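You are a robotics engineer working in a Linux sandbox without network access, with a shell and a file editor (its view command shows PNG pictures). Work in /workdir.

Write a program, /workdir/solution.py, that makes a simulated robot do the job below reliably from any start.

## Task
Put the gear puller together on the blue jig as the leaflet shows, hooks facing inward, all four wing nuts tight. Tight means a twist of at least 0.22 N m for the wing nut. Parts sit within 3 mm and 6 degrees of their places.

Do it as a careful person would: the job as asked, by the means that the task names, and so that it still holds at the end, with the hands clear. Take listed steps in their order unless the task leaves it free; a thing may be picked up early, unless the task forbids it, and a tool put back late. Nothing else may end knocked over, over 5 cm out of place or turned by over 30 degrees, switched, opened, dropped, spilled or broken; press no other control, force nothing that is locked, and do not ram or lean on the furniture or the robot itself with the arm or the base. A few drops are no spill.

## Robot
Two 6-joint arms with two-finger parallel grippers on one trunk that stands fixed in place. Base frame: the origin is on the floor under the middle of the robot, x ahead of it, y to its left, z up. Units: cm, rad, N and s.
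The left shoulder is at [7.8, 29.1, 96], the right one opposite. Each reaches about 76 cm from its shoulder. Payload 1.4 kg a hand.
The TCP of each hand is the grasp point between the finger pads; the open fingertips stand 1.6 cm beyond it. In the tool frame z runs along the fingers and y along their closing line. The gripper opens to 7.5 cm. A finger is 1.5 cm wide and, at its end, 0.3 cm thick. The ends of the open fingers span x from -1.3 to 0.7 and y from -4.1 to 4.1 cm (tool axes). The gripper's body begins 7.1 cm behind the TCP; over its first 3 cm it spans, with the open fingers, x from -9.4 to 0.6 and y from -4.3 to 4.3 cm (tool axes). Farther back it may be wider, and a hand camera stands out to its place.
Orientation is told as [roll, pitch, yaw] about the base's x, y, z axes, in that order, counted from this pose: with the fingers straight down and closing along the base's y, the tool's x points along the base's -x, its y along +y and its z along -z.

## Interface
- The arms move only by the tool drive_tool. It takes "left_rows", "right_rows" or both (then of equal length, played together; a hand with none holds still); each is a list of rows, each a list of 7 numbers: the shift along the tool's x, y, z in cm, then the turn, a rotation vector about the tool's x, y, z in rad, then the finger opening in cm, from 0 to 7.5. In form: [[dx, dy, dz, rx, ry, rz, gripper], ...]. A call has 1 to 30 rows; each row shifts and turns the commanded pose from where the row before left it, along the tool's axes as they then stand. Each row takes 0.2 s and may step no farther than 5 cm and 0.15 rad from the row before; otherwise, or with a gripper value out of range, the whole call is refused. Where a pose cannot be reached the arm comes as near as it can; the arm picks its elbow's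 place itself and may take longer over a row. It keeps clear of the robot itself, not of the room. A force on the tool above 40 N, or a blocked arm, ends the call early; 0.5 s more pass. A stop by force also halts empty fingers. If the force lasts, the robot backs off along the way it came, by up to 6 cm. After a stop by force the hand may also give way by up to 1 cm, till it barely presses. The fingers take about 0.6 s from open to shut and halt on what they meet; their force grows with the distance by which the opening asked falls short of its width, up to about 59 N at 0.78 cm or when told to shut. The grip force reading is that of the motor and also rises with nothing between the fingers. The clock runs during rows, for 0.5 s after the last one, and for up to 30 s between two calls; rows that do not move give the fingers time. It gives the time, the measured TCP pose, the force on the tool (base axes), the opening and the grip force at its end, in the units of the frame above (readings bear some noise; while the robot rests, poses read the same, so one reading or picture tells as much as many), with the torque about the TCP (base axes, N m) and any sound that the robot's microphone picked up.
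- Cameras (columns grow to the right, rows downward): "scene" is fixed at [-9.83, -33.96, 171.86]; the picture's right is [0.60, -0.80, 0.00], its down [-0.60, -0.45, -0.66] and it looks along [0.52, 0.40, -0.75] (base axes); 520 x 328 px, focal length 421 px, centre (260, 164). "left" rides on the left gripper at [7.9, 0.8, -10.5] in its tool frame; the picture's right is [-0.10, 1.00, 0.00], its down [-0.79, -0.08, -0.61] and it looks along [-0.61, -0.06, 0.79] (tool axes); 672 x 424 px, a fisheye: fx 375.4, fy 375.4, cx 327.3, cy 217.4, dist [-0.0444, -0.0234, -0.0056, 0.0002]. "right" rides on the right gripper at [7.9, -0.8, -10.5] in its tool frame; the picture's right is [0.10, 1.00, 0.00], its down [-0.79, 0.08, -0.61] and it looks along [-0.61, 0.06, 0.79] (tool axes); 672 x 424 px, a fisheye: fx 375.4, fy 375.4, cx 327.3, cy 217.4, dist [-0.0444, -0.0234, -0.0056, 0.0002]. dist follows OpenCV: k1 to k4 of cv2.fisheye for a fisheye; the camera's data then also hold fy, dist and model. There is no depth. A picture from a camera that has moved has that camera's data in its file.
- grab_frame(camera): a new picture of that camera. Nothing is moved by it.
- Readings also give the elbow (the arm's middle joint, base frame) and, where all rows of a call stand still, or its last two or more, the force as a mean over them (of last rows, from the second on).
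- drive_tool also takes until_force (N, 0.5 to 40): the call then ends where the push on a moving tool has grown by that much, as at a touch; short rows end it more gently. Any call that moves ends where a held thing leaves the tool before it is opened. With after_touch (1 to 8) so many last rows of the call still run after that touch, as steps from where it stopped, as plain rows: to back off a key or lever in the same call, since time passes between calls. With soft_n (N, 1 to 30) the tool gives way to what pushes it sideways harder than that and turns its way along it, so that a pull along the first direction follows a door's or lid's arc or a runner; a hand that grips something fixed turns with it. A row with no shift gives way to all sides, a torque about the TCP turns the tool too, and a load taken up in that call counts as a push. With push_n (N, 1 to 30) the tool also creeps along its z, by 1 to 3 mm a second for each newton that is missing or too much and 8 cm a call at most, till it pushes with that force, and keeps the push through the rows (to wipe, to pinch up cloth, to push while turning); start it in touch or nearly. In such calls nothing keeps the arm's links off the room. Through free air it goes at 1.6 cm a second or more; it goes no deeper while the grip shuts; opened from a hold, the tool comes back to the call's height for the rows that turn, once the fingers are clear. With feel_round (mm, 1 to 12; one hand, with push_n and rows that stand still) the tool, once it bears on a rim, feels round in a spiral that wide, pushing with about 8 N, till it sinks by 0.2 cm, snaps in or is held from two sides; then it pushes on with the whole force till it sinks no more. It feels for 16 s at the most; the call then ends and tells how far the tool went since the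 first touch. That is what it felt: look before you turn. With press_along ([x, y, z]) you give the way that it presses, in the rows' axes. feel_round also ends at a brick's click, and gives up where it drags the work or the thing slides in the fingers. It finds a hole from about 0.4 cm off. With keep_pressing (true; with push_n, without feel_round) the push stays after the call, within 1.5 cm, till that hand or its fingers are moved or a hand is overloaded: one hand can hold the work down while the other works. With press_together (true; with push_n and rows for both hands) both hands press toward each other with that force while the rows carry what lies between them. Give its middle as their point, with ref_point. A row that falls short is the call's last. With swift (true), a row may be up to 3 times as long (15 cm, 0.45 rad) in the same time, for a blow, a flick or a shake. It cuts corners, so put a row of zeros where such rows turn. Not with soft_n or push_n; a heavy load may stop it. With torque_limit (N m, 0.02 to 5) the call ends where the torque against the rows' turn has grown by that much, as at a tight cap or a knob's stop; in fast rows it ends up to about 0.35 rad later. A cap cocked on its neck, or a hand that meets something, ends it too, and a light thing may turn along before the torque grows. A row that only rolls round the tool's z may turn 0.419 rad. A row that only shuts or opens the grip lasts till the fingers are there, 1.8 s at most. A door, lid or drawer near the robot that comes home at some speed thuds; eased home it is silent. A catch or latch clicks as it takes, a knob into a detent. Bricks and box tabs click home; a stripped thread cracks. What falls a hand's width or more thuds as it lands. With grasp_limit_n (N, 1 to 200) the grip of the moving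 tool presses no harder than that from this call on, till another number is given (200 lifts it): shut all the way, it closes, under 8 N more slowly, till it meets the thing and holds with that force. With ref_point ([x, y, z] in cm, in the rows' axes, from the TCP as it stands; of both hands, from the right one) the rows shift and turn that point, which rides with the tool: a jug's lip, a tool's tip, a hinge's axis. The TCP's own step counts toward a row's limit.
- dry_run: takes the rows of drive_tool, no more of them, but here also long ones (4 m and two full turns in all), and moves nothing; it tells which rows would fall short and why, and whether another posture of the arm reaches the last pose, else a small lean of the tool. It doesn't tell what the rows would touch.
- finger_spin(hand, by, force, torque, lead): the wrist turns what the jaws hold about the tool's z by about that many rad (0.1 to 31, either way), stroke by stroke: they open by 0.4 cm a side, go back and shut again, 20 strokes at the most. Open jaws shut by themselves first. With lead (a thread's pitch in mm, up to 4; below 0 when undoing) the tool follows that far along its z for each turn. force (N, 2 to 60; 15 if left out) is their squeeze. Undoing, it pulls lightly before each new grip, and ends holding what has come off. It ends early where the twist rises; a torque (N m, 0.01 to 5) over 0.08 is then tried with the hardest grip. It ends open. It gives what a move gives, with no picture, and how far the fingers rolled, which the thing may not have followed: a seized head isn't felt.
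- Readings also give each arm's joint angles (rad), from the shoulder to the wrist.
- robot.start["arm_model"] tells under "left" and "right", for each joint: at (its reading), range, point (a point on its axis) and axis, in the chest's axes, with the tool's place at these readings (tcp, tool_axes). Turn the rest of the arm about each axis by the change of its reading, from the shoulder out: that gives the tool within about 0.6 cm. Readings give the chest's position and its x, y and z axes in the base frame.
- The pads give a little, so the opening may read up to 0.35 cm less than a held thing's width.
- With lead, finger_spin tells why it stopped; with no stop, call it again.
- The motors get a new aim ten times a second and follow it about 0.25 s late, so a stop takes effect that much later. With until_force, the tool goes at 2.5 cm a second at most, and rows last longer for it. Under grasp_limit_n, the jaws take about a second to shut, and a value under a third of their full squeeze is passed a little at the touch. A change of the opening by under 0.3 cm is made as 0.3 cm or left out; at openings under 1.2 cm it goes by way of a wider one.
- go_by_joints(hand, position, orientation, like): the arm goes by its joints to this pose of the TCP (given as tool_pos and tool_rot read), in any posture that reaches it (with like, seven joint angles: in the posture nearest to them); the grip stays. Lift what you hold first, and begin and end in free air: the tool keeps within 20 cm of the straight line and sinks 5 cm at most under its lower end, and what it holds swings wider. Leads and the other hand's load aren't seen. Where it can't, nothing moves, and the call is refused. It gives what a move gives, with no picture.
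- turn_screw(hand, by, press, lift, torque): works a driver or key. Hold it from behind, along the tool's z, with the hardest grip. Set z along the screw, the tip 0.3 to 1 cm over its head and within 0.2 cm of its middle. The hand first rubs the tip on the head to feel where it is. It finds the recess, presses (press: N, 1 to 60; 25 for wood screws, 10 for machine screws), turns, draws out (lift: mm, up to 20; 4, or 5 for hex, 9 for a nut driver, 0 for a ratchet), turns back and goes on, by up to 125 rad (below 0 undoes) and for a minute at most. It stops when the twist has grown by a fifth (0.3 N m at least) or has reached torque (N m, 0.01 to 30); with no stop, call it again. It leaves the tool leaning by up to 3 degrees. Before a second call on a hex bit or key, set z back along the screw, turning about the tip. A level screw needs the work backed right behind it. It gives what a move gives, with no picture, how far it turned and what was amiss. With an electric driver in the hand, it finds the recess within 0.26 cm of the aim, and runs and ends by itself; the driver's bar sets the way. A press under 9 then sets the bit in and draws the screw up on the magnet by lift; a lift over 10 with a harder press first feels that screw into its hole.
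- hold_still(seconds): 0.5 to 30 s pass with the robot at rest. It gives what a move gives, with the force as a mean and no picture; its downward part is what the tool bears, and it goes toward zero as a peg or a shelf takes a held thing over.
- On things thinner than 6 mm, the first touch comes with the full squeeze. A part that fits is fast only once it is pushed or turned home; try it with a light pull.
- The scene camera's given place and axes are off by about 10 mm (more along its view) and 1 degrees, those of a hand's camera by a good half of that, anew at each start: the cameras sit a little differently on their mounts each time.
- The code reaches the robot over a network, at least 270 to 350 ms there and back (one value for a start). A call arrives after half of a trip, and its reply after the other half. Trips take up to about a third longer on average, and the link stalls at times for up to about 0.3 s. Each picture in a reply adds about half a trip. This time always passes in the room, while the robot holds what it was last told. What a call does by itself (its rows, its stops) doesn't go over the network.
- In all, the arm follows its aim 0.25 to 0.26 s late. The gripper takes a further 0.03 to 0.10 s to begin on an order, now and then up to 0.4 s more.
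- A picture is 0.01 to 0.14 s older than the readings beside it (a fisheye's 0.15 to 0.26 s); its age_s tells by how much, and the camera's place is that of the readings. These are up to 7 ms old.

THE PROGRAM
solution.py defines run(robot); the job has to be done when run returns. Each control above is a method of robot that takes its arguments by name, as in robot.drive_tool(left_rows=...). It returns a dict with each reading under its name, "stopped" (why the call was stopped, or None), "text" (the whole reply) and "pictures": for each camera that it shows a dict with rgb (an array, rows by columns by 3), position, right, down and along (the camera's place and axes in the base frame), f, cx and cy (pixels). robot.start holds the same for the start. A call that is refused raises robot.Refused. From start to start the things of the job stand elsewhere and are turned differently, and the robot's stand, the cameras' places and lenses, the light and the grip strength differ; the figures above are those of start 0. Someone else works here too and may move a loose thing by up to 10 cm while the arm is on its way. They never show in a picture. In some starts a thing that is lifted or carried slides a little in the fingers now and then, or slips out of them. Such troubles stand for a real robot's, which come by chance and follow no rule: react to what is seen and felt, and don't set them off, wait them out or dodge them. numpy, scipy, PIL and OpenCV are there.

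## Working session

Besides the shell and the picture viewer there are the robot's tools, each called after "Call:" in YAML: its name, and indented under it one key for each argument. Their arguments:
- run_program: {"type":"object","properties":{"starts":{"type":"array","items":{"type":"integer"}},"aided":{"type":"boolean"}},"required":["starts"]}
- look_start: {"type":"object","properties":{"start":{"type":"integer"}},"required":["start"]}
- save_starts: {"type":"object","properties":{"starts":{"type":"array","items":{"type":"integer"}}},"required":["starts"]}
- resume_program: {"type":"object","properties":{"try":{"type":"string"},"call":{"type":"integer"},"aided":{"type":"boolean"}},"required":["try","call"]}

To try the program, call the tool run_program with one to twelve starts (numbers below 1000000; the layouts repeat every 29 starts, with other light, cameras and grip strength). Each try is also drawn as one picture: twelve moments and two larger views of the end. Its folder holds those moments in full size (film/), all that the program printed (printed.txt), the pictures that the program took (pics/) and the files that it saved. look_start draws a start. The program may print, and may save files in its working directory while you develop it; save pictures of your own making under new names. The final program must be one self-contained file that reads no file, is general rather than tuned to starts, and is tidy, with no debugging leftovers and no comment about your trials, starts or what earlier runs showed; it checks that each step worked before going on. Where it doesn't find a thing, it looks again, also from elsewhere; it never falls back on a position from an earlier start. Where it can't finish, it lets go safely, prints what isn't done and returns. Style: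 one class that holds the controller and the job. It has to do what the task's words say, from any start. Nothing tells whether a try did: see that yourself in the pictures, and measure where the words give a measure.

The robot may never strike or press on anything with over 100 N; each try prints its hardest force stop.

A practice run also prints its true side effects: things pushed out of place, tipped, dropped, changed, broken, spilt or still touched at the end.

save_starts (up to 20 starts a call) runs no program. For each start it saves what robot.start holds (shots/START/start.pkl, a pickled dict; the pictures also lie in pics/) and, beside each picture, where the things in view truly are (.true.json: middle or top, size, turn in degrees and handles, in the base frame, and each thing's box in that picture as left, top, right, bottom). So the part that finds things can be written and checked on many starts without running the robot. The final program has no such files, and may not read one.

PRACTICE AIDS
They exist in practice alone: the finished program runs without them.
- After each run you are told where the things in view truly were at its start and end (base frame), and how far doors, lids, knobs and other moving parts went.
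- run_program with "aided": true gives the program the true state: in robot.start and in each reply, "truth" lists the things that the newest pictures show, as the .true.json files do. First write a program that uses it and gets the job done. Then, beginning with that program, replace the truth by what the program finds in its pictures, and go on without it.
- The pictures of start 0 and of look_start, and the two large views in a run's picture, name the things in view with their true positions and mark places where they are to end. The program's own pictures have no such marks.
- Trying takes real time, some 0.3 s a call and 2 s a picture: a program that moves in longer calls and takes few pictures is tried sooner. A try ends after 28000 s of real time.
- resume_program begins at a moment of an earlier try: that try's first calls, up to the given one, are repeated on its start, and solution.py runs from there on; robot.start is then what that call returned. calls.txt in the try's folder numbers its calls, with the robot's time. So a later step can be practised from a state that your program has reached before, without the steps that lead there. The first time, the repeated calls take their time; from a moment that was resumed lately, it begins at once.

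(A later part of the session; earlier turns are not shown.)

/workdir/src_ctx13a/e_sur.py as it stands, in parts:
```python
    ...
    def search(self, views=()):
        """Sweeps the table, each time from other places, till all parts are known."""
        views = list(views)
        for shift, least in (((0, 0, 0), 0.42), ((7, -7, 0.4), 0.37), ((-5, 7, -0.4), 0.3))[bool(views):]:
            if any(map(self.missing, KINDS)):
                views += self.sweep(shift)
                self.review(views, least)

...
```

Call:
run_program:
  starts: [183,184,185,186,187,188,189,190,191,192,193,194]

```text
start 183: the program ran to its end; ended at 2798 s after 1401 calls; force stops 0; side effects: none; picture: runs/043_start183/film.png
truly, at the start (base frame, cm): puller yoke middle [63.3, 4.8, 76.4], turned -22.0 degrees; puller jaw middle [41.8, 25.2, 75.5], turned 179.0 degrees; puller jaw middle [49.1, 25.1, 75.5], turned -1.0 degrees; link bolt middle [46.8, -5.3, 77.0], turned -95.0 degrees; puller link middle [58.4, -28.3, 75.9], turned 0.0 degrees; brass washer middle [42.8, -28.3, 75.8], turned -90.0 degrees; link bolt middle [45.1, -57.4, 76.0], turned 108.0 degrees; puller link middle [58.4, -34.1, 75.9], turned 0.0 degrees; brass washer middle [42.8, -34.1, 75.8], turned -90.0 degrees; link bolt middle [65.9, -24.5, 76.0], turned 176.0 degrees; puller link middle [58.4, -39.9, 75.9], turned 0.0 degrees; brass washer middle [42.8, -39.9, 75.8], turned -90.0 degrees; puller link middle [58.4, -45.7, 75.9], turned 0.0 degrees; brass washer middle [42.8, -45.7, 75.8], turned -90.0 degrees; wing nut middle [33.7, -7.8, 75.1], turned -74.0 degrees; wing nut middle [37.6, -54.3, 75.1], turned -37.0 degrees
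truly, at the end (base frame, cm): puller yoke middle [52.0, -2.0, 77.4], turned 0.0 degrees; puller jaw middle [44.8, -9.7, 77.4], turned -180.0 degrees; puller jaw middle [59.2, -9.8, 77.4], turned 0.0 degrees; link bolt middle [59.8, -4.9, 77.6], turned -64.0 degrees; puller link middle [46.0, -2.0, 76.5], turned 57.0 degrees; brass washer middle [56.0, 0.9, 78.6], turned -118.0 degrees; link bolt middle [44.2, -4.9, 77.6], turned 175.0 degrees; puller link middle [57.9, -2.0, 76.5], turned 123.0 degrees; brass washer middle [44.2, -4.9, 78.6], turned 31.0 degrees; link bolt middle [48.0, 1.0, 77.6], turned 175.0 degrees; puller link middle [46.1, -2.0, 78.2], turned 57.0 degrees; brass washer middle [48.0, 1.0, 78.6], turned 78.0 degrees; link bolt middle [56.0, 1.0, 77.6], turned -65.0 degrees; puller link middle [57.9, -2.0, 78.2], turned 123.0 degrees; brass washer middle [59.9, -4.9, 78.6], turned 17.0 degrees; wing nut middle [56.0, 1.0, 79.8], turned 55.0 degrees
Trying again, because the arm was stopped.
Trying again, because a washer would not go into its place.
Trying again, because a washer was missed.
The puller is put together, and all four wing nuts are tight.

start 184: the program ran to its end; ended at 2592 s after 1214 calls; force stops 0; side effects: none; picture: runs/043_start184/film.png
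truly, at the start (base frame, cm): puller yoke middle [55.2, 27.3, 76.8], turned -102.0 degrees; puller jaw middle [37.5, 23.8, 75.5], turned -175.0 degrees; puller jaw middle [48.9, 7.7, 74.6], turned 88.0 degrees; link bolt middle [68.8, -9.0, 76.0], turned 112.0 degrees; puller link middle [55.9, -36.1, 75.9], turned -3.0 degrees; brass washer middle [40.3, -35.4, 75.8], turned -93.0 degrees; link bolt middle [34.3, -21.3, 76.0], turned -8.0 degrees; puller link middle [55.6, -41.9, 75.9], turned -3.0 degrees; brass washer middle [40.0, -41.2, 75.8], turned -93.0 degrees; link bolt middle [43.2, -28.5, 76.0], turned 50.0 degrees; puller link middle [55.3, -47.7, 75.9], turned -3.0 degrees; brass washer middle [39.7, -47.0, 75.8], turned -93.0 degrees; link bolt middle [49.5, -14.6, 77.0], turned -67.0 degrees; puller link middle [55.0, -53.5, 75.9], turned -3.0 degrees; brass washer middle [39.5, -52.8, 75.8], turned -93.0 degrees; wing nut middle [65.9, -24.4, 75.1], turned -74.0 degrees
truly, at the end (base frame, cm): puller yoke middle [52.0, -7.0, 77.4], turned 0.0 degrees; puller jaw middle [44.8, -14.7, 77.4], turned 180.0 degrees; puller jaw middle [59.2, -14.8, 77.4], turned -1.0 degrees; link bolt middle [44.2, -9.9, 77.6], turned 175.0 degrees; puller link middle [46.1, -7.0, 76.5], turned 57.0 degrees; brass washer middle [56.0, -4.0, 78.6], turned 27.0 degrees; link bolt middle [48.0, -4.0, 77.6], turned -65.0 degrees; puller link middle [57.9, -6.9, 76.5], turned 122.0 degrees; brass washer middle [48.0, -4.0, 78.6], turned 28.0 degrees; link bolt middle [56.0, -4.0, 77.6], turned 115.0 degrees; puller link middle [57.9, -7.0, 78.2], turned 123.0 degrees; brass washer middle [44.2, -9.9, 78.6], turned 29.0 degrees; link bolt middle [59.8, -9.9, 77.6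], turned -64.0 degrees; puller link middle [46.1, -7.0, 78.2], turned 58.0 degrees; brass washer middle [59.8, -9.9, 78.6], turned 16.0 degrees; wing nut middle [48.0, -4.0, 79.8], turned 33.0 degrees
The puller is put together, and all four wing nuts are tight.

start 185: the program ran to its end; ended at 2222 s after 1066 calls; force stops 0; side effects: none; picture: runs/043_start185/film.png
truly, at the start (base frame, cm): puller yoke middle [50.2, 31.5, 76.7], turned 158.0 degrees; puller jaw middle [29.0, 48.4, 75.5], turned -166.0 degrees; puller jaw middle [36.7, 55.1, 75.5], turned 9.0 degrees; link bolt middle [22.7, 24.5, 76.0], turned 15.0 degrees; puller link middle [48.4, -3.3, 75.9], turned 0.0 degrees; brass washer middle [32.8, -3.3, 75.8], turned -90.0 degrees; link bolt middle [37.6, 9.6, 77.0], turned 6.0 degrees; puller link middle [48.4, -9.1, 75.9], turned 0.0 degrees; brass washer middle [32.8, -9.1, 75.8], turned -90.0 degrees; link bolt middle [33.2, -25.2, 76.0], turned 108.0 degrees; puller link middle [48.4, -14.9, 75.9], turned 0.0 degrees; brass washer middle [32.8, -14.9, 75.8], turned -90.0 degrees; link bolt middle [60.0, -12.6, 76.0], turned -88.0 degrees; puller link middle [48.4, -20.7, 75.9], turned 0.0 degrees; brass washer middle [32.8, -20.7, 75.8], turned -90.0 degrees; wing nut middle [26.5, -14.8, 76.0], turned 1.0 degrees
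truly, at the end (base frame, cm): puller yoke middle [41.9, 23.0, 77.4], turned -1.0 degrees; puller jaw middle [34.7, 15.3, 77.4], turned 179.0 degrees; puller jaw middle [49.2, 15.3, 77.4], turned 0.0 degrees; link bolt middle [46.0, 26.0, 77.6], turned 55.0 degrees; puller link middle [47.9, 23.1, 76.5], turned -57.0 degrees; brass washer middle [49.8, 20.1, 78.6], turned -14.0 degrees; link bolt middle [49.8, 20.1, 77.6], turned -4.0 degrees; puller link middle [36.1, 23.1, 76.5], turned 57.0 degrees; brass washer middle [46.0, 26.0, 78.6], turned 0.0 degrees; link bolt middle [38.0, 26.0, 77.6], turned -125.0 degrees; puller link middle [47.9, 23.1, 78.2], turned -57.0 degrees; brass washer middle [38.0, 26.0, 78.6], turned -15.0 degrees; link bolt middle [34.2, 20.1, 77.6], turned -65.0 degrees; puller link middle [36.1, 23.0, 78.2], turned 57.0 degrees; brass washer middle [34.2, 20.1, 78.6], turned -119.0 degrees; wing nut middle [38.0, 26.0, 79.8], turned 94.0 degrees
Trying again, because the fingers did not get round a nut.
The puller is put together, and all four wing nuts are tight.

start 186: the program ran to its end; ended at 2165 s after 1023 calls; force stops 0; side effects: none; picture: runs/043_start186/film.png
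truly, at the start (base frame, cm): puller yoke middle [50.3, 48.6, 76.3], turned 156.0 degrees; puller jaw middle [28.1, 61.4, 75.5], turned -179.0 degrees; puller jaw middle [41.8, 70.9, 75.5], turned 111.0 degrees; link bolt middle [25.3, 9.5, 76.9], turned 78.0 degrees; puller link middle [48.4, 6.7, 75.9], turned 0.0 degrees; brass washer middle [32.8, 6.7, 75.8], turned -90.0 degrees; link bolt middle [27.7, 19.7, 76.0], turned 57.0 degrees; puller link middle [48.4, 0.9, 75.9], turned 0.0 degrees; brass washer middle [32.8, 0.9, 75.8], turned -90.0 degrees; link bolt middle [23.4, 32.7, 76.0], turned 76.0 degrees; puller link middle [48.4, -4.9, 75.9], turned 0.0 degrees; brass washer middle [32.8, -4.9, 75.8], turned -90.0 degrees; link bolt middle [57.3, -15.8, 76.0], turned 109.0 degrees; puller link middle [48.4, -10.7, 75.9], turned 0.0 degrees; brass washer middle [32.8, -10.7, 75.8], turned -90.0 degrees; wing nut middle [25.6, 27.6, 75.1], turned -142.0 degrees
truly, at the end (base frame, cm): puller yoke middle [41.9, 33.0, 77.4], turned 0.0 degrees; puller jaw middle [34.8, 25.2, 77.4], turned 180.0 degrees; puller jaw middle [49.1, 25.2, 77.4], turned -1.0 degrees; link bolt middle [38.0, 36.0, 77.6], turned 115.0 degrees; puller link middle [47.9, 33.0, 76.5], turned -58.0 degrees; brass washer middle [49.8, 30.1, 78.6], turned 3.0 degrees; link bolt middle [49.8, 30.1, 77.6], turned 55.0 degrees; puller link middle [36.0, 33.0, 76.5], turned 57.0 degrees; brass washer middle [46.0, 36.0, 78.6], turned 17.0 degrees; link bolt middle [46.0, 36.0, 77.6], turned 115.0 degrees; puller link middle [47.9, 33.0, 78.2], turned -57.0 degrees; brass washer middle [38.0, 36.0, 78.6], turned 16.0 degrees; link bolt middle [34.2, 30.1, 77.6], turned 115.0 degrees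; puller link middle [36.1, 33.0, 78.2], turned -122.0 degrees; brass washer middle [34.2, 30.1, 78.6], turned -1.0 degrees; wing nut middle [49.8, 30.1, 79.8], turned -70.0 degrees
The puller is put together, and all four wing nuts are tight.

start 187: the program ran to its end; ended at 2665 s after 1228 calls; force stops 0; side effects: none; picture: runs/043_start187/film.png
truly, at the start (base frame, cm): puller yoke middle [40.5, 11.9, 76.7], turned -54.0 degrees; puller jaw middle [31.3, 35.7, 75.5], turned 177.0 degrees; puller jaw middle [38.6, 35.3, 75.5], turned -3.0 degrees; link bolt middle [39.0, -47.5, 74.7], turned 4.0 degrees; puller link middle [48.4, -23.3, 75.9], turned 0.0 degrees; brass washer middle [32.8, -23.3, 75.8], turned -90.0 degrees; link bolt middle [32.4, -49.7, 76.0], turned 177.0 degrees; puller link middle [48.4, -29.1, 75.9], turned 0.0 degrees; brass washer middle [32.8, -29.1, 75.8], turned -90.0 degrees; link bolt middle [40.9, -50.2, 76.0], turned -165.0 degrees; puller link middle [48.4, -34.9, 75.9], turned 0.0 degrees; brass washer middle [32.8, -34.9, 75.8], turned -90.0 degrees; link bolt middle [35.7, -55.2, 76.0], turned -6.0 degrees; puller link middle [48.4, -40.7, 75.9], turned 0.0 degrees; brass washer middle [32.8, -40.7, 75.8], turned -90.0 degrees; wing nut middle [23.0, -10.3, 75.1], turned 39.0 degrees
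truly, at the end (base frame, cm): puller yoke middle [42.0, 3.0, 77.4], turned 0.0 degrees; puller jaw middle [34.8, -4.7, 77.4], turned -180.0 degrees; puller jaw middle [49.2, -4.7, 77.4], turned -1.0 degrees; link bolt middle [34.2, 0.1, 77.6], turned 175.0 degrees; puller link middle [36.0, 3.0, 76.5], turned 57.0 degrees; brass washer middle [49.8, 0.1, 78.6], turned 26.0 degrees; link bolt middle [46.0, 6.0, 77.6], turned 175.0 degrees; puller link middle [47.9, 3.0, 76.5], turned 123.0 degrees; link bolt middle [49.8, 0.1, 77.6], turned -121.0 degrees; puller link middle [36.1, 3.0, 78.2], turned 57.0 degrees; brass washer middle [34.2, 0.1, 78.6], turned 28.0 degrees; puller link middle [47.9, 3.0, 78.2], turned 123.0 degrees; brass washer middle [46.0, 6.0, 78.6], turned -148.0 degrees; wing nut middle [46.0, 6.0, 79.8], turned 57.0 degrees; wing nut middle [49.8, 0.1, 79.8], turned 101.0 degrees; wing nut middle [38.0, 6.0, 79.8], turned -19.0 degrees
Looking again, because no way was found to bring a nut to its place.
The puller is put together, and all four wing nuts are tight.

start 188: the program ran to its end; ended at 3057 s after 1495 calls; force stops 0; side effects: none; picture: runs/043_start188/film.png
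truly, at the start (base frame, cm): puller yoke middle [55.6, 20.1, 76.6], turned 164.0 degrees; puller jaw middle [35.0, 36.7, 75.5], turned 176.0 degrees; puller jaw middle [53.6, 42.5, 75.5], turned -170.0 degrees; link bolt middle [34.0, -28.5, 76.9], turned -109.0 degrees; puller link middle [53.4, -18.3, 75.9], turned 0.0 degrees; brass washer middle [37.8, -18.3, 75.8], turned -90.0 degrees; link bolt middle [66.0, -24.7, 76.0], turned -103.0 degrees; puller link middle [53.4, -24.1, 75.9], turned 0.0 degrees; brass washer middle [37.8, -24.1, 75.8], turned -90.0 degrees; link bolt middle [33.9, -20.4, 76.9], turned -51.0 degrees; puller link middle [53.4, -29.9, 75.9], turned 0.0 degrees; brass washer middle [37.8, -29.9, 75.8], turned -90.0 degrees; link bolt middle [24.5, -21.2, 76.0], turned -8.0 degrees; puller link middle [53.4, -35.7, 75.9], turned 0.0 degrees; brass washer middle [37.8, -35.7, 75.8], turned -90.0 degrees; wing nut middle [41.8, -2.4, 76.1], turned -99.0 degrees
truly, at the end (base frame, cm): puller yoke middle [47.0, 8.0, 77.4], turned 0.0 degrees; puller jaw middle [39.8, 0.2, 77.4], turned -180.0 degrees; puller jaw middle [54.2, 0.2, 77.4], turned 0.0 degrees; puller link middle [41.1, 8.0, 76.5], turned 57.0 degrees; brass washer middle [54.8, 5.1, 78.6], turned -104.0 degrees; link bolt middle [54.8, 5.1, 77.6], turned -64.0 degrees; puller link middle [52.9, 8.0, 78.2], turned 122.0 degrees; brass washer middle [51.0, 11.0, 78.6], turned -75.0 degrees; link bolt middle [51.0, 11.0, 77.6], turned -4.0 degrees; puller link middle [41.1, 8.1, 78.2], turned 57.0 degrees; brass washer middle [43.0, 11.0, 78.6], turned 44.0 degrees; link bolt middle [43.0, 11.0, 77.6], turned 55.0 degrees; puller link middle [52.9, 8.0, 76.5], turned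 122.0 degrees; wing nut middle [51.0, 11.0, 79.8], turned 76.0 degrees; wing nut middle [43.0, 11.0, 79.8], turned -127.0 degrees; wing nut middle [39.2, 5.1, 79.8], turned 83.0 degrees
Trying again, because a nut would not take to its thread.
Looking again, because a nut was missed.
The puller is put together, and all four wing nuts are tight.

start 189: the program ran to its end; ended at 2314 s after 1109 calls; force stops 0; side effects: none; picture: runs/043_start189/film.png
truly, at the start (base frame, cm): puller yoke middle [60.7, 16.6, 75.6], turned 121.0 degrees; puller jaw middle [29.2, 15.3, 75.5], turned 179.0 degrees; puller jaw middle [31.1, -7.3, 75.6], turned -92.0 degrees; link bolt middle [19.8, -51.4, 76.0], turned -3.0 degrees; puller link middle [48.4, -43.3, 75.9], turned 0.0 degrees; brass washer middle [32.8, -43.3, 75.8], turned -90.0 degrees; link bolt middle [24.6, -29.8, 76.0], turned 140.0 degrees; puller link middle [48.4, -49.1, 75.9], turned 0.0 degrees; brass washer middle [32.8, -49.1, 75.8], turned -90.0 degrees; link bolt middle [26.0, -20.5, 76.0], turned 99.0 degrees; puller link middle [48.4, -54.9, 75.9], turned 0.0 degrees; brass washer middle [32.8, -54.9, 75.8], turned -90.0 degrees; link bolt middle [63.6, -49.9, 76.0], turned -93.0 degrees; puller link middle [48.4, -60.7, 75.9], turned 0.0 degrees; brass washer middle [32.8, -60.7, 75.8], turned -90.0 degrees; wing nut middle [29.1, -16.2, 75.1], turned 163.0 degrees
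truly, at the end (base frame, cm): puller yoke middle [42.0, -17.0, 77.4], turned 0.0 degrees; puller jaw middle [34.9, -24.8, 77.4], turned -179.0 degrees; puller jaw middle [49.2, -24.8, 77.4], turned 0.0 degrees; link bolt middle [38.0, -14.0, 77.6], turned 55.0 degrees; puller link middle [47.9, -16.9, 76.5], turned -58.0 degrees; brass washer middle [49.8, -19.9, 78.6], turned 13.0 degrees; link bolt middle [46.0, -14.0, 77.6], turned -125.0 degrees; puller link middle [36.1, -17.0, 76.5], turned 56.0 degrees; brass washer middle [46.0, -14.0, 78.6], turned 16.0 degrees; link bolt middle [49.8, -19.9, 77.6], turned -5.0 degrees; puller link middle [47.9, -17.0, 78.2], turned -57.0 degrees; link bolt middle [34.2, -19.9, 77.6], turned 175.0 degrees; puller link middle [36.1, -17.0, 78.2], turned 58.0 degrees; brass washer middle [34.2, -19.9, 78.6], turned 13.0 degrees; wing nut middle [46.0, -14.0, 79.8], turned -26.0 degrees; wing nut middle [38.0, -14.0, 79.8], turned 155.0 degrees
Trying again, because a nut is not where it was.
Looking again, because no way was found to bring a bolt to its place.
Trying again, because a yoke sits wrongly in the fingers.
Trying again, because a washer is not on its seat.
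Trying again, because the fingers did not get round a nut.
The puller is put together, and all four wing nuts are tight.

start 190: the program ran to its end; ended at 2317 s after 1073 calls; force stops 0; side effects: none; picture: runs/043_start190/film.png
truly, at the start (base frame, cm): puller yoke middle [52.6, 42.8, 76.6], turned -17.0 degrees; puller jaw middle [28.3, 55.3, 75.5], turned 174.0 degrees; puller jaw middle [35.5, 54.5, 75.5], turned -6.0 degrees; link bolt middle [38.1, 17.1, 77.0], turned -120.0 degrees; puller link middle [53.9, -6.9, 75.9], turned -10.0 degrees; brass washer middle [38.5, -4.3, 75.8], turned -100.0 degrees; link bolt middle [58.0, 12.6, 76.0], turned -143.0 degrees; puller link middle [52.9, -12.7, 75.9], turned -10.0 degrees; brass washer middle [37.5, -10.1, 75.8], turned -100.0 degrees; link bolt middle [26.7, 10.7, 76.0], turned -71.0 degrees; puller link middle [52.0, -18.4, 75.9], turned -10.0 degrees; brass washer middle [36.6, -15.8, 75.8], turned -100.0 degrees; link bolt middle [42.2, -18.2, 76.9], turned -126.0 degrees; puller link middle [51.0, -24.1, 75.9], turned -10.0 degrees; brass washer middle [35.6, -21.5, 75.8], turned -100.0 degrees; wing nut middle [36.6, 23.0, 76.1], turned 178.0 degrees
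truly, at the end (base frame, cm): puller yoke middle [42.0, 23.0, 77.4], turned 0.0 degrees; puller jaw middle [34.7, 15.3, 77.4], turned 179.0 degrees; puller jaw middle [49.1, 15.3, 77.4], turned -1.0 degrees; link bolt middle [46.0, 26.0, 77.6], turned -125.0 degrees; puller link middle [47.9, 23.0, 76.5], turned -57.0 degrees; brass washer middle [49.8, 20.2, 78.6], turned -14.0 degrees; link bolt middle [49.8, 20.1, 77.6], turned -125.0 degrees; puller link middle [36.1, 23.0, 76.5], turned 57.0 degrees; brass washer middle [46.0, 26.0, 78.6], turned -14.0 degrees; link bolt middle [38.0, 26.0, 77.6], turned -5.0 degrees; puller link middle [36.1, 23.1, 78.2], turned 57.0 degrees; brass washer middle [38.0, 26.0, 78.6], turned 45.0 degrees; link bolt middle [34.2, 20.1, 77.6], turned -125.0 degrees; puller link middle [47.9, 23.1, 78.2], turned 123.0 degrees; brass washer middle [34.2, 20.1, 78.6], turned 44.0 degrees; wing nut middle [38.0, 26.0, 79.8], turned 99.0 degrees
The puller is put together, and all four wing nuts are tight.

start 191: the program ran to its end; ended at 2102 s after 988 calls; force stops 0; side effects: none; picture: runs/043_start191/film.png
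truly, at the start (base frame, cm): puller yoke middle [49.9, 20.8, 76.6], turned -40.0 degrees; puller jaw middle [27.1, 27.4, 75.5], turned -174.0 degrees; puller jaw middle [34.3, 28.2, 75.5], turned 6.0 degrees; link bolt middle [20.7, -36.3, 76.0], turned -86.0 degrees; puller link middle [48.4, -28.3, 75.9], turned 0.0 degrees; brass washer middle [32.8, -28.3, 75.8], turned -90.0 degrees; link bolt middle [46.9, -5.6, 77.0], turned 88.0 degrees; puller link middle [48.4, -34.1, 75.9], turned 0.0 degrees; brass washer middle [32.8, -34.1, 75.8], turned -90.0 degrees; link bolt middle [40.0, -33.6, 76.9], turned 160.0 degrees; puller link middle [48.4, -39.9, 75.9], turned 0.0 degrees; brass washer middle [32.8, -39.9, 75.8], turned -90.0 degrees; link bolt middle [37.0, -23.0, 76.0], turned 34.0 degrees; puller link middle [48.4, -45.7, 75.9], turned 0.0 degrees; brass washer middle [32.8, -45.7, 75.8], turned -90.0 degrees; wing nut middle [24.3, 4.4, 75.1], turned 76.0 degrees
truly, at the end (base frame, cm): puller yoke middle [42.0, -2.0, 77.4], turned 0.0 degrees; puller jaw middle [34.8, -9.8, 77.4], turned 180.0 degrees; puller jaw middle [49.2, -9.8, 77.4], turned 0.0 degrees; link bolt middle [34.2, -4.9, 77.6], turned -65.0 degrees; puller link middle [47.9, -2.0, 76.5], turned -57.0 degrees; brass washer middle [49.9, -4.9, 78.6], turned 175.0 degrees; link bolt middle [49.8, -4.9, 77.6], turned 116.0 degrees; puller link middle [36.0, -2.0, 76.5], turned 57.0 degrees; brass washer middle [46.0, 1.0, 78.6], turned 136.0 degrees; puller link middle [47.9, -2.0, 78.2], turned -58.0 degrees; brass washer middle [38.0, 1.0, 78.6], turned 27.0 degrees; link bolt middle [46.0, 1.0, 77.6], turned 115.0 degrees; puller link middle [36.1, -1.9, 78.2], turned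 57.0 degrees; brass washer middle [34.2, -4.9, 78.6], turned 45.0 degrees; wing nut middle [46.0, 1.0, 79.8], turned -127.0 degrees; wing nut middle [49.8, -4.9, 79.8], turned -18.0 degrees
Trying again, because a jaw is not on its seat.
The puller is put together, and all four wing nuts are tight.

start 192: the program ran to its end; ended at 2177 s after 1045 calls; force stops 0; side effects: none; picture: runs/043_start192/film.png
truly, at the start (base frame, cm): puller yoke middle [54.9, 42.2, 76.4], turned 6.0 degrees; puller jaw middle [33.1, 57.1, 75.5], turned -180.0 degrees; puller jaw middle [56.2, 66.2, 75.5], turned -70.0 degrees; link bolt middle [28.1, 24.3, 76.0], turned -92.0 degrees; puller link middle [56.4, 2.5, 75.9], turned -3.0 degrees; brass washer middle [40.8, 3.3, 75.8], turned -93.0 degrees; link bolt middle [32.5, 10.7, 76.0], turned -98.0 degrees; puller link middle [56.1, -3.3, 75.9], turned -3.0 degrees; brass washer middle [40.5, -2.5, 75.8], turned -93.0 degrees; link bolt middle [27.7, -19.6, 76.0], turned -31.0 degrees; puller link middle [55.8, -9.1, 75.9], turned -3.0 degrees; brass washer middle [40.2, -8.3, 75.8], turned -93.0 degrees; link bolt middle [65.9, -19.0, 76.0], turned 164.0 degrees; puller link middle [55.5, -14.9, 75.9], turned -3.0 degrees; brass washer middle [39.9, -14.1, 75.8], turned -93.0 degrees; wing nut middle [33.2, -7.1, 76.0], turned -22.0 degrees
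truly, at the end (base frame, cm): puller yoke middle [47.0, 28.0, 77.4], turned 0.0 degrees; puller jaw middle [39.8, 20.2, 77.4], turned 180.0 degrees; puller jaw middle [54.2, 20.2, 77.4], turned 0.0 degrees; link bolt middle [51.0, 31.0, 77.6], turned -5.0 degrees; puller link middle [52.9, 28.1, 76.5], turned -58.0 degrees; brass washer middle [54.8, 25.1, 78.6], turned 7.0 degrees; link bolt middle [54.8, 25.1, 77.6], turned -64.0 degrees; puller link middle [41.1, 28.0, 76.5], turned 57.0 degrees; brass washer middle [51.0, 31.0, 78.6], turned 1.0 degrees; link bolt middle [43.0, 31.0, 77.6], turned 55.0 degrees; puller link middle [52.9, 28.1, 78.2], turned -57.0 degrees; brass washer middle [43.0, 31.0, 78.6], turned -14.0 degrees; link bolt middle [39.2, 25.1, 77.6], turned 175.0 degrees; puller link middle [41.1, 28.1, 78.2], turned -122.0 degrees; brass washer middle [39.2, 25.1, 78.6], turned 44.0 degrees; wing nut middle [51.0, 31.0, 79.8], turned 127.0 degrees
The puller is put together, and all four wing nuts are tight.

start 193: the program ran to its end; ended at 2168 s after 1036 calls; force stops 0; side effects: none; picture: runs/043_start193/film.png
truly, at the start (base frame, cm): puller yoke middle [28.4, 40.9, 76.1], turned -59.0 degrees; puller jaw middle [30.2, 66.2, 75.5], turned 173.0 degrees; puller jaw middle [54.2, 52.9, 75.5], turned 176.0 degrees; link bolt middle [23.6, 17.5, 76.0], turned -20.0 degrees; puller link middle [48.4, 6.7, 75.9], turned 0.0 degrees; brass washer middle [32.8, 6.7, 75.8], turned -90.0 degrees; link bolt middle [58.7, 37.8, 76.0], turned 108.0 degrees; puller link middle [48.4, 0.9, 75.9], turned 0.0 degrees; brass washer middle [32.8, 0.9, 75.8], turned -90.0 degrees; link bolt middle [29.2, -20.2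, 76.0], turned 79.0 degrees; puller link middle [48.4, -4.9, 75.9], turned 0.0 degrees; brass washer middle [32.8, -4.9, 75.8], turned -90.0 degrees; link bolt middle [59.5, -8.6, 76.0], turned 56.0 degrees; puller link middle [48.4, -10.7, 75.9], turned 0.0 degrees; brass washer middle [32.8, -10.7, 75.8], turned -90.0 degrees; wing nut middle [26.8, -16.9, 74.7], turned -172.0 degrees
truly, at the end (base frame, cm): puller yoke middle [42.0, 33.0, 77.4], turned 0.0 degrees; puller jaw middle [34.7, 25.2, 77.4], turned 179.0 degrees; puller jaw middle [49.2, 25.2, 77.4], turned 0.0 degrees; link bolt middle [46.0, 36.0, 77.6], turned -5.0 degrees; puller link middle [47.9, 33.1, 76.5], turned -58.0 degrees; brass washer middle [49.8, 30.1, 78.6], turned 0.0 degrees; link bolt middle [49.8, 30.1, 77.6], turned -5.0 degrees; puller link middle [36.1, 33.0, 76.5], turned 57.0 degrees; brass washer middle [46.0, 36.0, 78.6], turned 15.0 degrees; link bolt middle [38.0, 36.0, 77.6], turned -125.0 degrees; puller link middle [47.9, 33.0, 78.2], turned -57.0 degrees; brass washer middle [38.0, 36.0, 78.6], turned 15.0 degrees; link bolt middle [34.2, 30.1, 77.6], turned 115.0 degrees; puller link middle [36.1, 33.1, 78.2], turned 58.0 degrees; brass washer middle [34.2, 30.1, 78.6], turned 0.0 degrees; wing nut middle [34.2, 30.1, 79.8], turned -55.0 degrees
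Trying again, because a washer is not on its seat.
Trying again, because a nut slipped.
The puller is put together, and all four wing nuts are tight.

start 194: the program ran to its end; ended at 2405 s after 1121 calls; force stops 0; side effects: none; picture: runs/043_start194/film.png
truly, at the start (base frame, cm): puller yoke middle [57.6, 60.9, 75.6], turned 14.0 degrees; puller jaw middle [28.1, 62.5, 75.5], turned 173.0 degrees; puller jaw middle [35.7, 47.3, 75.6], turned -7.0 degrees; link bolt middle [51.3, -6.2, 76.0], turned -169.0 degrees; puller link middle [43.4, 1.7, 75.9], turned 0.0 degrees; brass washer middle [27.8, 1.7, 75.8], turned -90.0 degrees; link bolt middle [44.6, 16.8, 77.0], turned 3.0 degrees; puller link middle [43.4, -4.1, 75.9], turned 0.0 degrees; brass washer middle [27.8, -4.1, 75.8], turned -90.0 degrees; link bolt middle [21.9, 9.7, 76.0], turned -163.0 degrees; puller link middle [43.4, -9.9, 75.9], turned 0.0 degrees; brass washer middle [27.8, -9.9, 75.8], turned -90.0 degrees; link bolt middle [39.6, -24.8, 76.0], turned -113.0 degrees; puller link middle [43.4, -15.7, 75.9], turned 0.0 degrees; brass washer middle [27.8, -15.7, 75.8], turned -90.0 degrees; wing nut middle [32.5, 16.7, 76.1], turned -92.0 degrees
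truly, at the end (base frame, cm): puller yoke middle [37.0, 28.0, 77.4], turned 0.0 degrees; puller jaw middle [29.8, 20.2, 77.4], turned 179.0 degrees; puller jaw middle [44.2, 20.3, 77.4], turned -1.0 degrees; link bolt middle [33.0, 31.0, 77.6], turned 115.0 degrees; puller link middle [42.9, 28.1, 76.5], turned -58.0 degrees; brass washer middle [44.8, 25.1, 78.6], turned -12.0 degrees; link bolt middle [44.8, 25.1, 77.6], turned 55.0 degrees; puller link middle [31.1, 28.0, 76.5], turned 57.0 degrees; brass washer middle [41.0, 31.0, 78.6], turned 1.0 degrees; link bolt middle [41.0, 31.0, 77.6], turned -125.0 degrees; puller link middle [42.9, 28.0, 78.2], turned -57.0 degrees; brass washer middle [33.0, 31.0, 78.6], turned -3.0 degrees; link bolt middle [29.2, 25.1, 77.6], turned -125.0 degrees; puller link middle [31.1, 28.1, 78.2], turned 58.0 degrees; brass washer middle [29.2, 25.1, 78.6], turned -156.0 degrees; wing nut middle [44.8, 25.1, 79.8], turned 25.0 degrees
Trying again, because a link would not go into its place.
The puller is put together, and all four wing nuts are tight.
```

```bash
cd /workdir; ls runs/043_start183 runs/043_start183/film; ls runs/043_start183/pics | tail -5; python3 -c "
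import cv2,glob
for f in sorted(glob.glob('runs/043_start183/film/*')): print(f,cv2.imread(f).shape if f.endswith(('png','jpg')) else '')
print(cv2.imread('runs/043_start183/film.png').shape)"
```

```text
runs/043_start183:
calls.txt
film
film.png
pics
printed.txt
solution.py

runs/043_start183/film:
00_0s.png
01_49s.png
02_127s.png
03_228s.png
04_441s.png
05_687s.png
06_947s.png
07_1166s.png
08_1596s.png
09_1965s.png
10_2547s.png
11_2798s.png
976_right.png
987_right.json
987_right.png
994_right.json
994_right.png
runs/043_start183/film/00_0s.png (400, 640, 3)
runs/043_start183/film/01_49s.png (400, 640, 3)
runs/043_start183/film/02_127s.png (400, 640, 3)
runs/043_start183/film/03_228s.png (400, 640, 3)
runs/043_start183/film/04_441s.png (400, 640, 3)
runs/043_start183/film/05_687s.png (400, 640, 3)
runs/043_start183/film/06_947s.png (400, 640, 3)
runs/043_start183/film/07_1166s.png (400, 640, 3)
runs/043_start183/film/08_1596s.png (400, 640, 3)
runs/043_start183/film/09_1965s.png (400, 640, 3)
runs/043_start183/film/10_2547s.png (400, 640, 3)
runs/043_start183/film/11_2798s.png (400, 640, 3)
(1000, 1280, 3)
```

View /workdir/runs/043_start188/film.png

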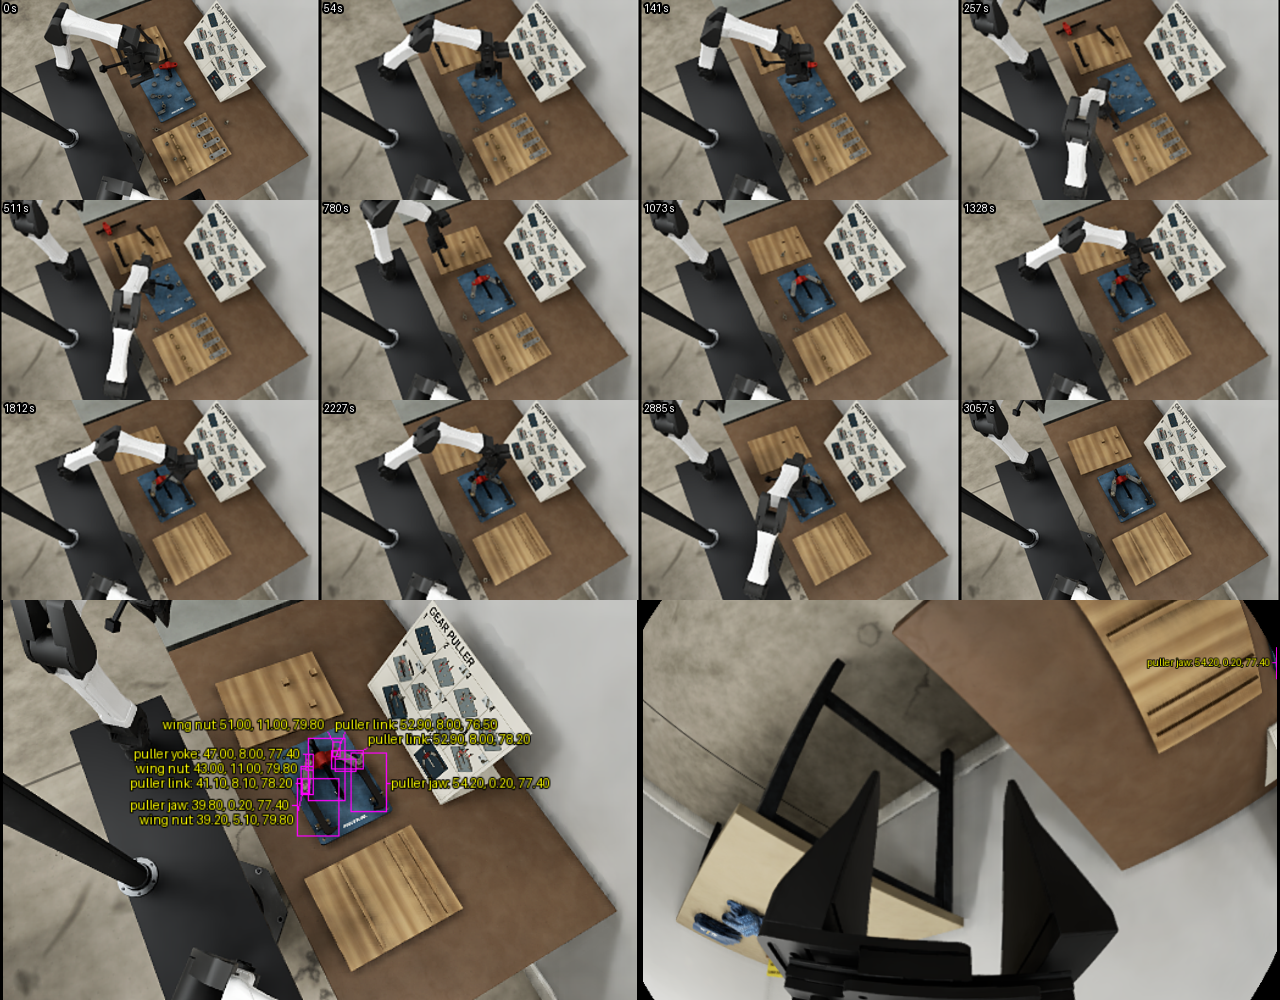

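```bash
cd /workdir; cat > tmp/ends.py <<'E'
import cv2,glob,numpy as np,re,sys
ims=[]
for s in range(183,195):
    d=f'runs/043_start{s}'
    fs=sorted(glob.glob(d+'/pics/*.png'),key=lambda f:int(re.search(r'/(\d+)_',f[len(d):]).group(1)))
    im=cv2.imread(fs[-1]); im=(255*(im/255)**0.75).astype(np.uint8)
    im=cv2.rotate(im,cv2.ROTATE_180).copy()
    n=len(open(d+'/calls.txt').read().strip().split('\n'))
    cv2.putText(im,f'{s} {fs[-1].split("/")[-1]} of {n}',(5,20),0,0.6,(0,255,255),2); ims.append(im); print(s,len(fs),fs[-1],n)
for k in range(2):
    cv2.imwrite(f'tmp/end{k}.png',np.vstack([np.hstack(ims[6*k+2*r:6*k+2*r+2]) for r in range(3)]))
E
python3 tmp/ends.py; tail -12 runs/043_start183/calls.txt; cat runs/043_start183/printed.txt
```

```text
183 238 runs/043_start183/pics/1473_right.png 1401
184 208 runs/043_start184/pics/1284_right.png 1214
185 192 runs/043_start185/pics/1132_left.png 1066
186 190 runs/043_start186/pics/1090_left.png 1023
187 228 runs/043_start187/pics/1297_right.png 1228
188 239 runs/043_start188/pics/1567_right.png 1495
189 211 runs/043_start189/pics/1175_right.png 1109
190 190 runs/043_start190/pics/1141_left.png 1073
191 182 runs/043_start191/pics/1054_right.png 988
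192 195 runs/043_start192/pics/1111_left.png 1045
193 198 runs/043_start193/pics/1105_left.png 1036
194 201 runs/043_start194/pics/1188_left.png 1121
1390 2771.5 s drive_tool
1391 2773.1 s drive_tool
1392 2774.4 s drive_tool
1393 2775.6 s drive_tool
1394 2777.9 s drive_tool
1395 2785.9 s drive_tool
1396 2788.4 s drive_tool
1397 2790.0 s drive_tool
1398 2791.8 s drive_tool
1399 2792.1 s grab_frame
1400 2794.0 s drive_tool
1401 2797.9 s drive_tool
Trying again, because the arm was stopped.
Trying again, because a washer would not go into its place.
Trying again, because a washer was missed.
The puller is put together, and all four wing nuts are tight.
```

View /workdir/tmp/end0.png

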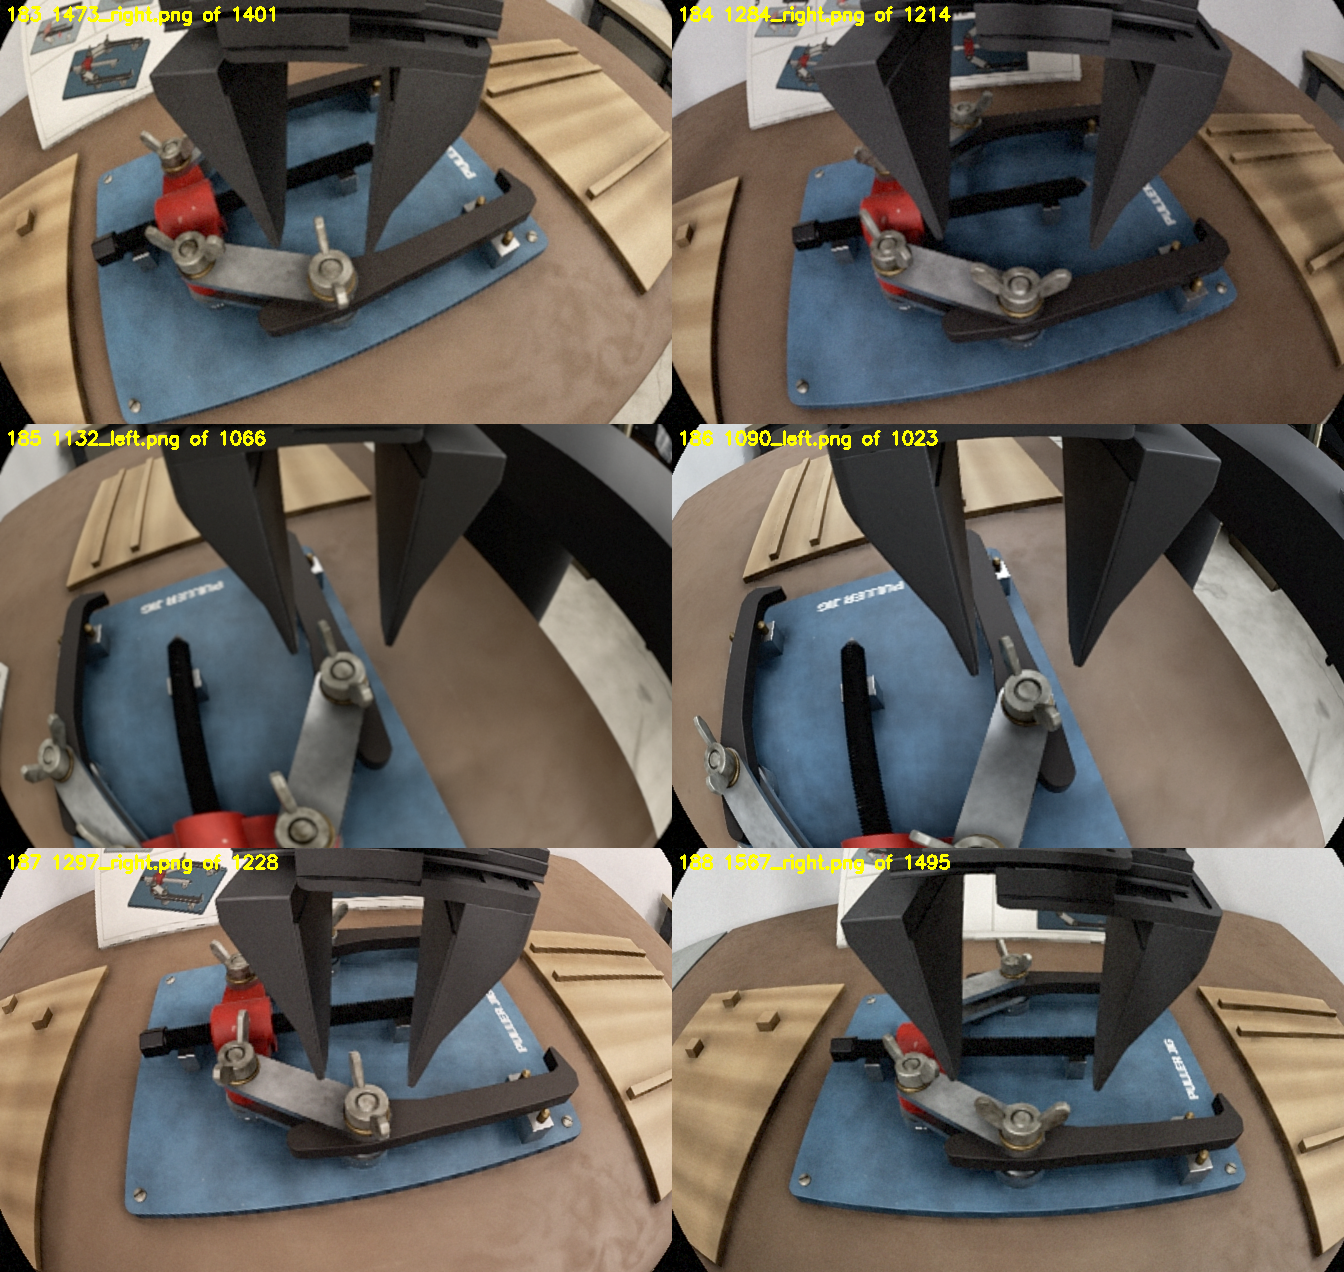

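View /workdir/tmp/end1.png

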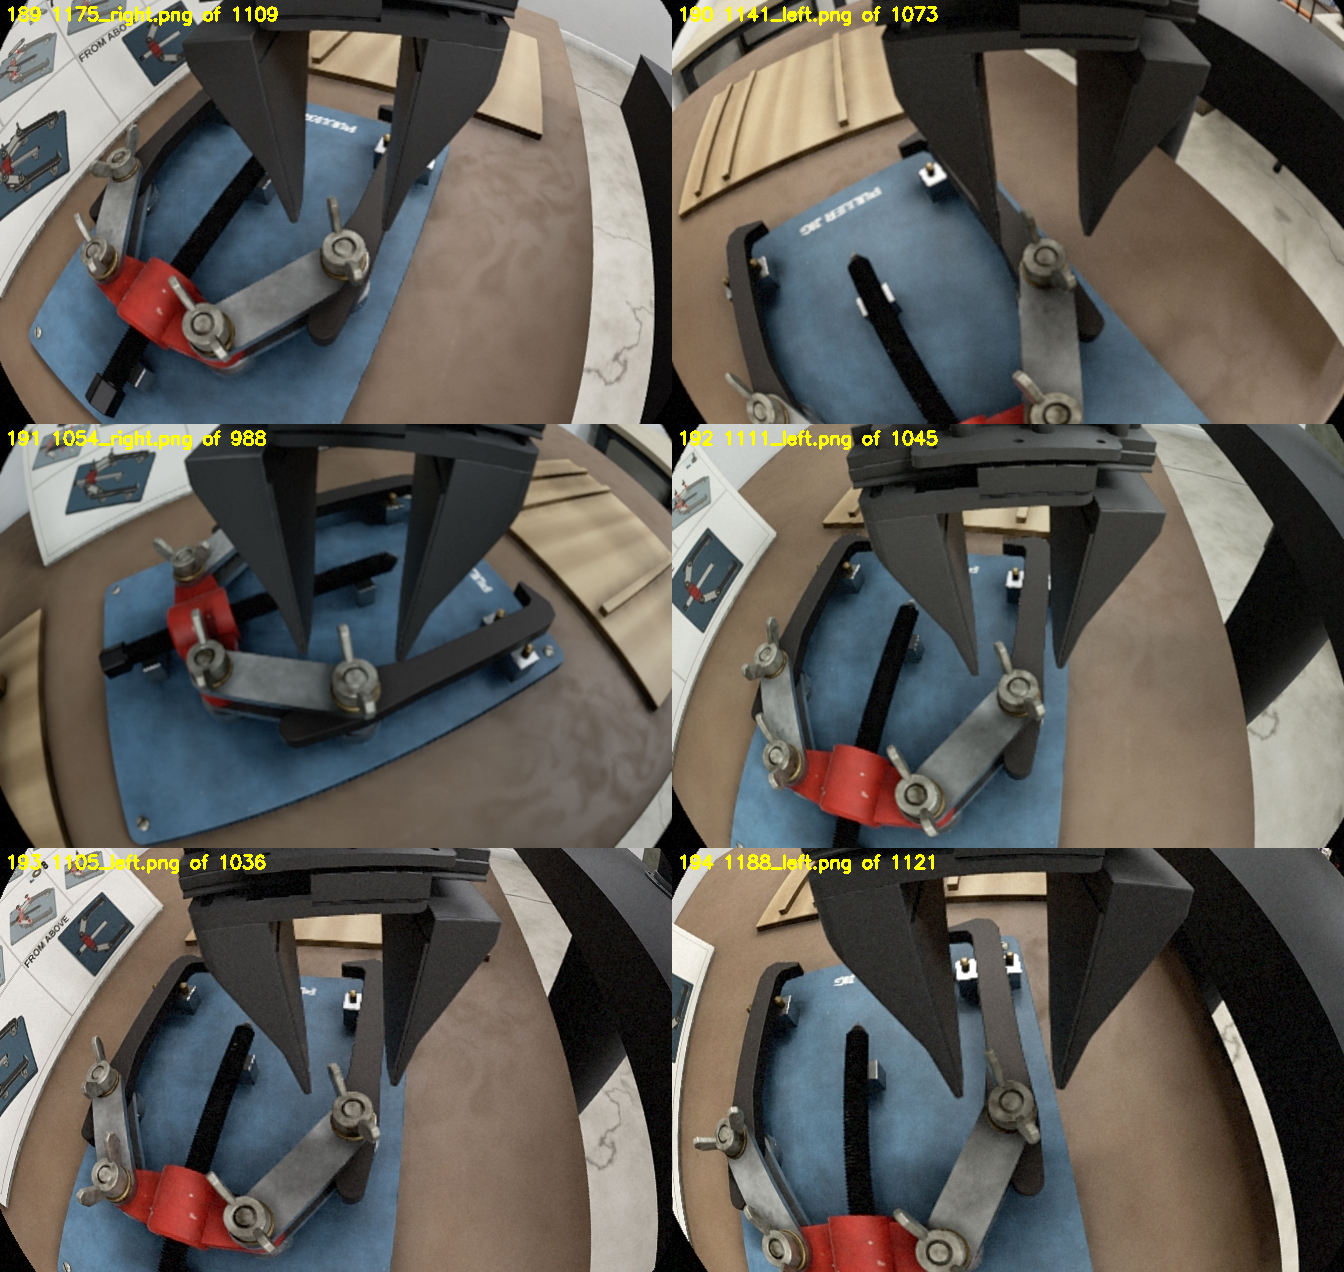

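```bash
cd /workdir && md5sum solution.py final_v1.py && python3 -m py_compile solution.py && wc -l solution.py && grep -nE "open\(|pickle|np\.load|imread|imwrite|truth" solution.py | head; for f in $(find . -name printed.txt -path '*043*' | sort); do echo "== $f"; cat "$f" | cut -c1-200 | head -30; done
```

```text
250bd701cc30f0ec5599780926a87e1b  solution.py
250bd701cc30f0ec5599780926a87e1b  final_v1.py
2182 solution.py
== ./runs/043_start183/printed.txt
Trying again, because the arm was stopped.
Trying again, because a washer would not go into its place.
Trying again, because a washer was missed.
The puller is put together, and all four wing nuts are tight.
== ./runs/043_start184/printed.txt
The puller is put together, and all four wing nuts are tight.
== ./runs/043_start185/printed.txt
Trying again, because the fingers did not get round a nut.
The puller is put together, and all four wing nuts are tight.
== ./runs/043_start186/printed.txt
The puller is put together, and all four wing nuts are tight.
== ./runs/043_start187/printed.txt
Looking again, because no way was found to bring a nut to its place.
The puller is put together, and all four wing nuts are tight.
== ./runs/043_start188/printed.txt
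Trying again, because a nut would not take to its thread.
Looking again, because a nut was missed.
The puller is put together, and all four wing nuts are tight.
== ./runs/043_start189/printed.txt
Trying again, because a nut is not where it was.
Looking again, because no way was found to bring a bolt to its place.
Trying again, because a yoke sits wrongly in the fingers.
Trying again, because a washer is not on its seat.
Trying again, because the fingers did not get round a nut.
The puller is put together, and all four wing nuts are tight.
== ./runs/043_start190/printed.txt
The puller is put together, and all four wing nuts are tight.
== ./runs/043_start191/printed.txt
Trying again, because a jaw is not on its seat.
The puller is put together, and all four wing nuts are tight.
== ./runs/043_start192/printed.txt
The puller is put together, and all four wing nuts are tight.
== ./runs/043_start193/printed.txt
Trying again, because a washer is not on its seat.
Trying again, because a nut slipped.
The puller is put together, and all four wing nuts are tight.
== ./runs/043_start194/printed.txt
Trying again, because a link would not go into its place.
The puller is put together, and all four wing nuts are tight.
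```

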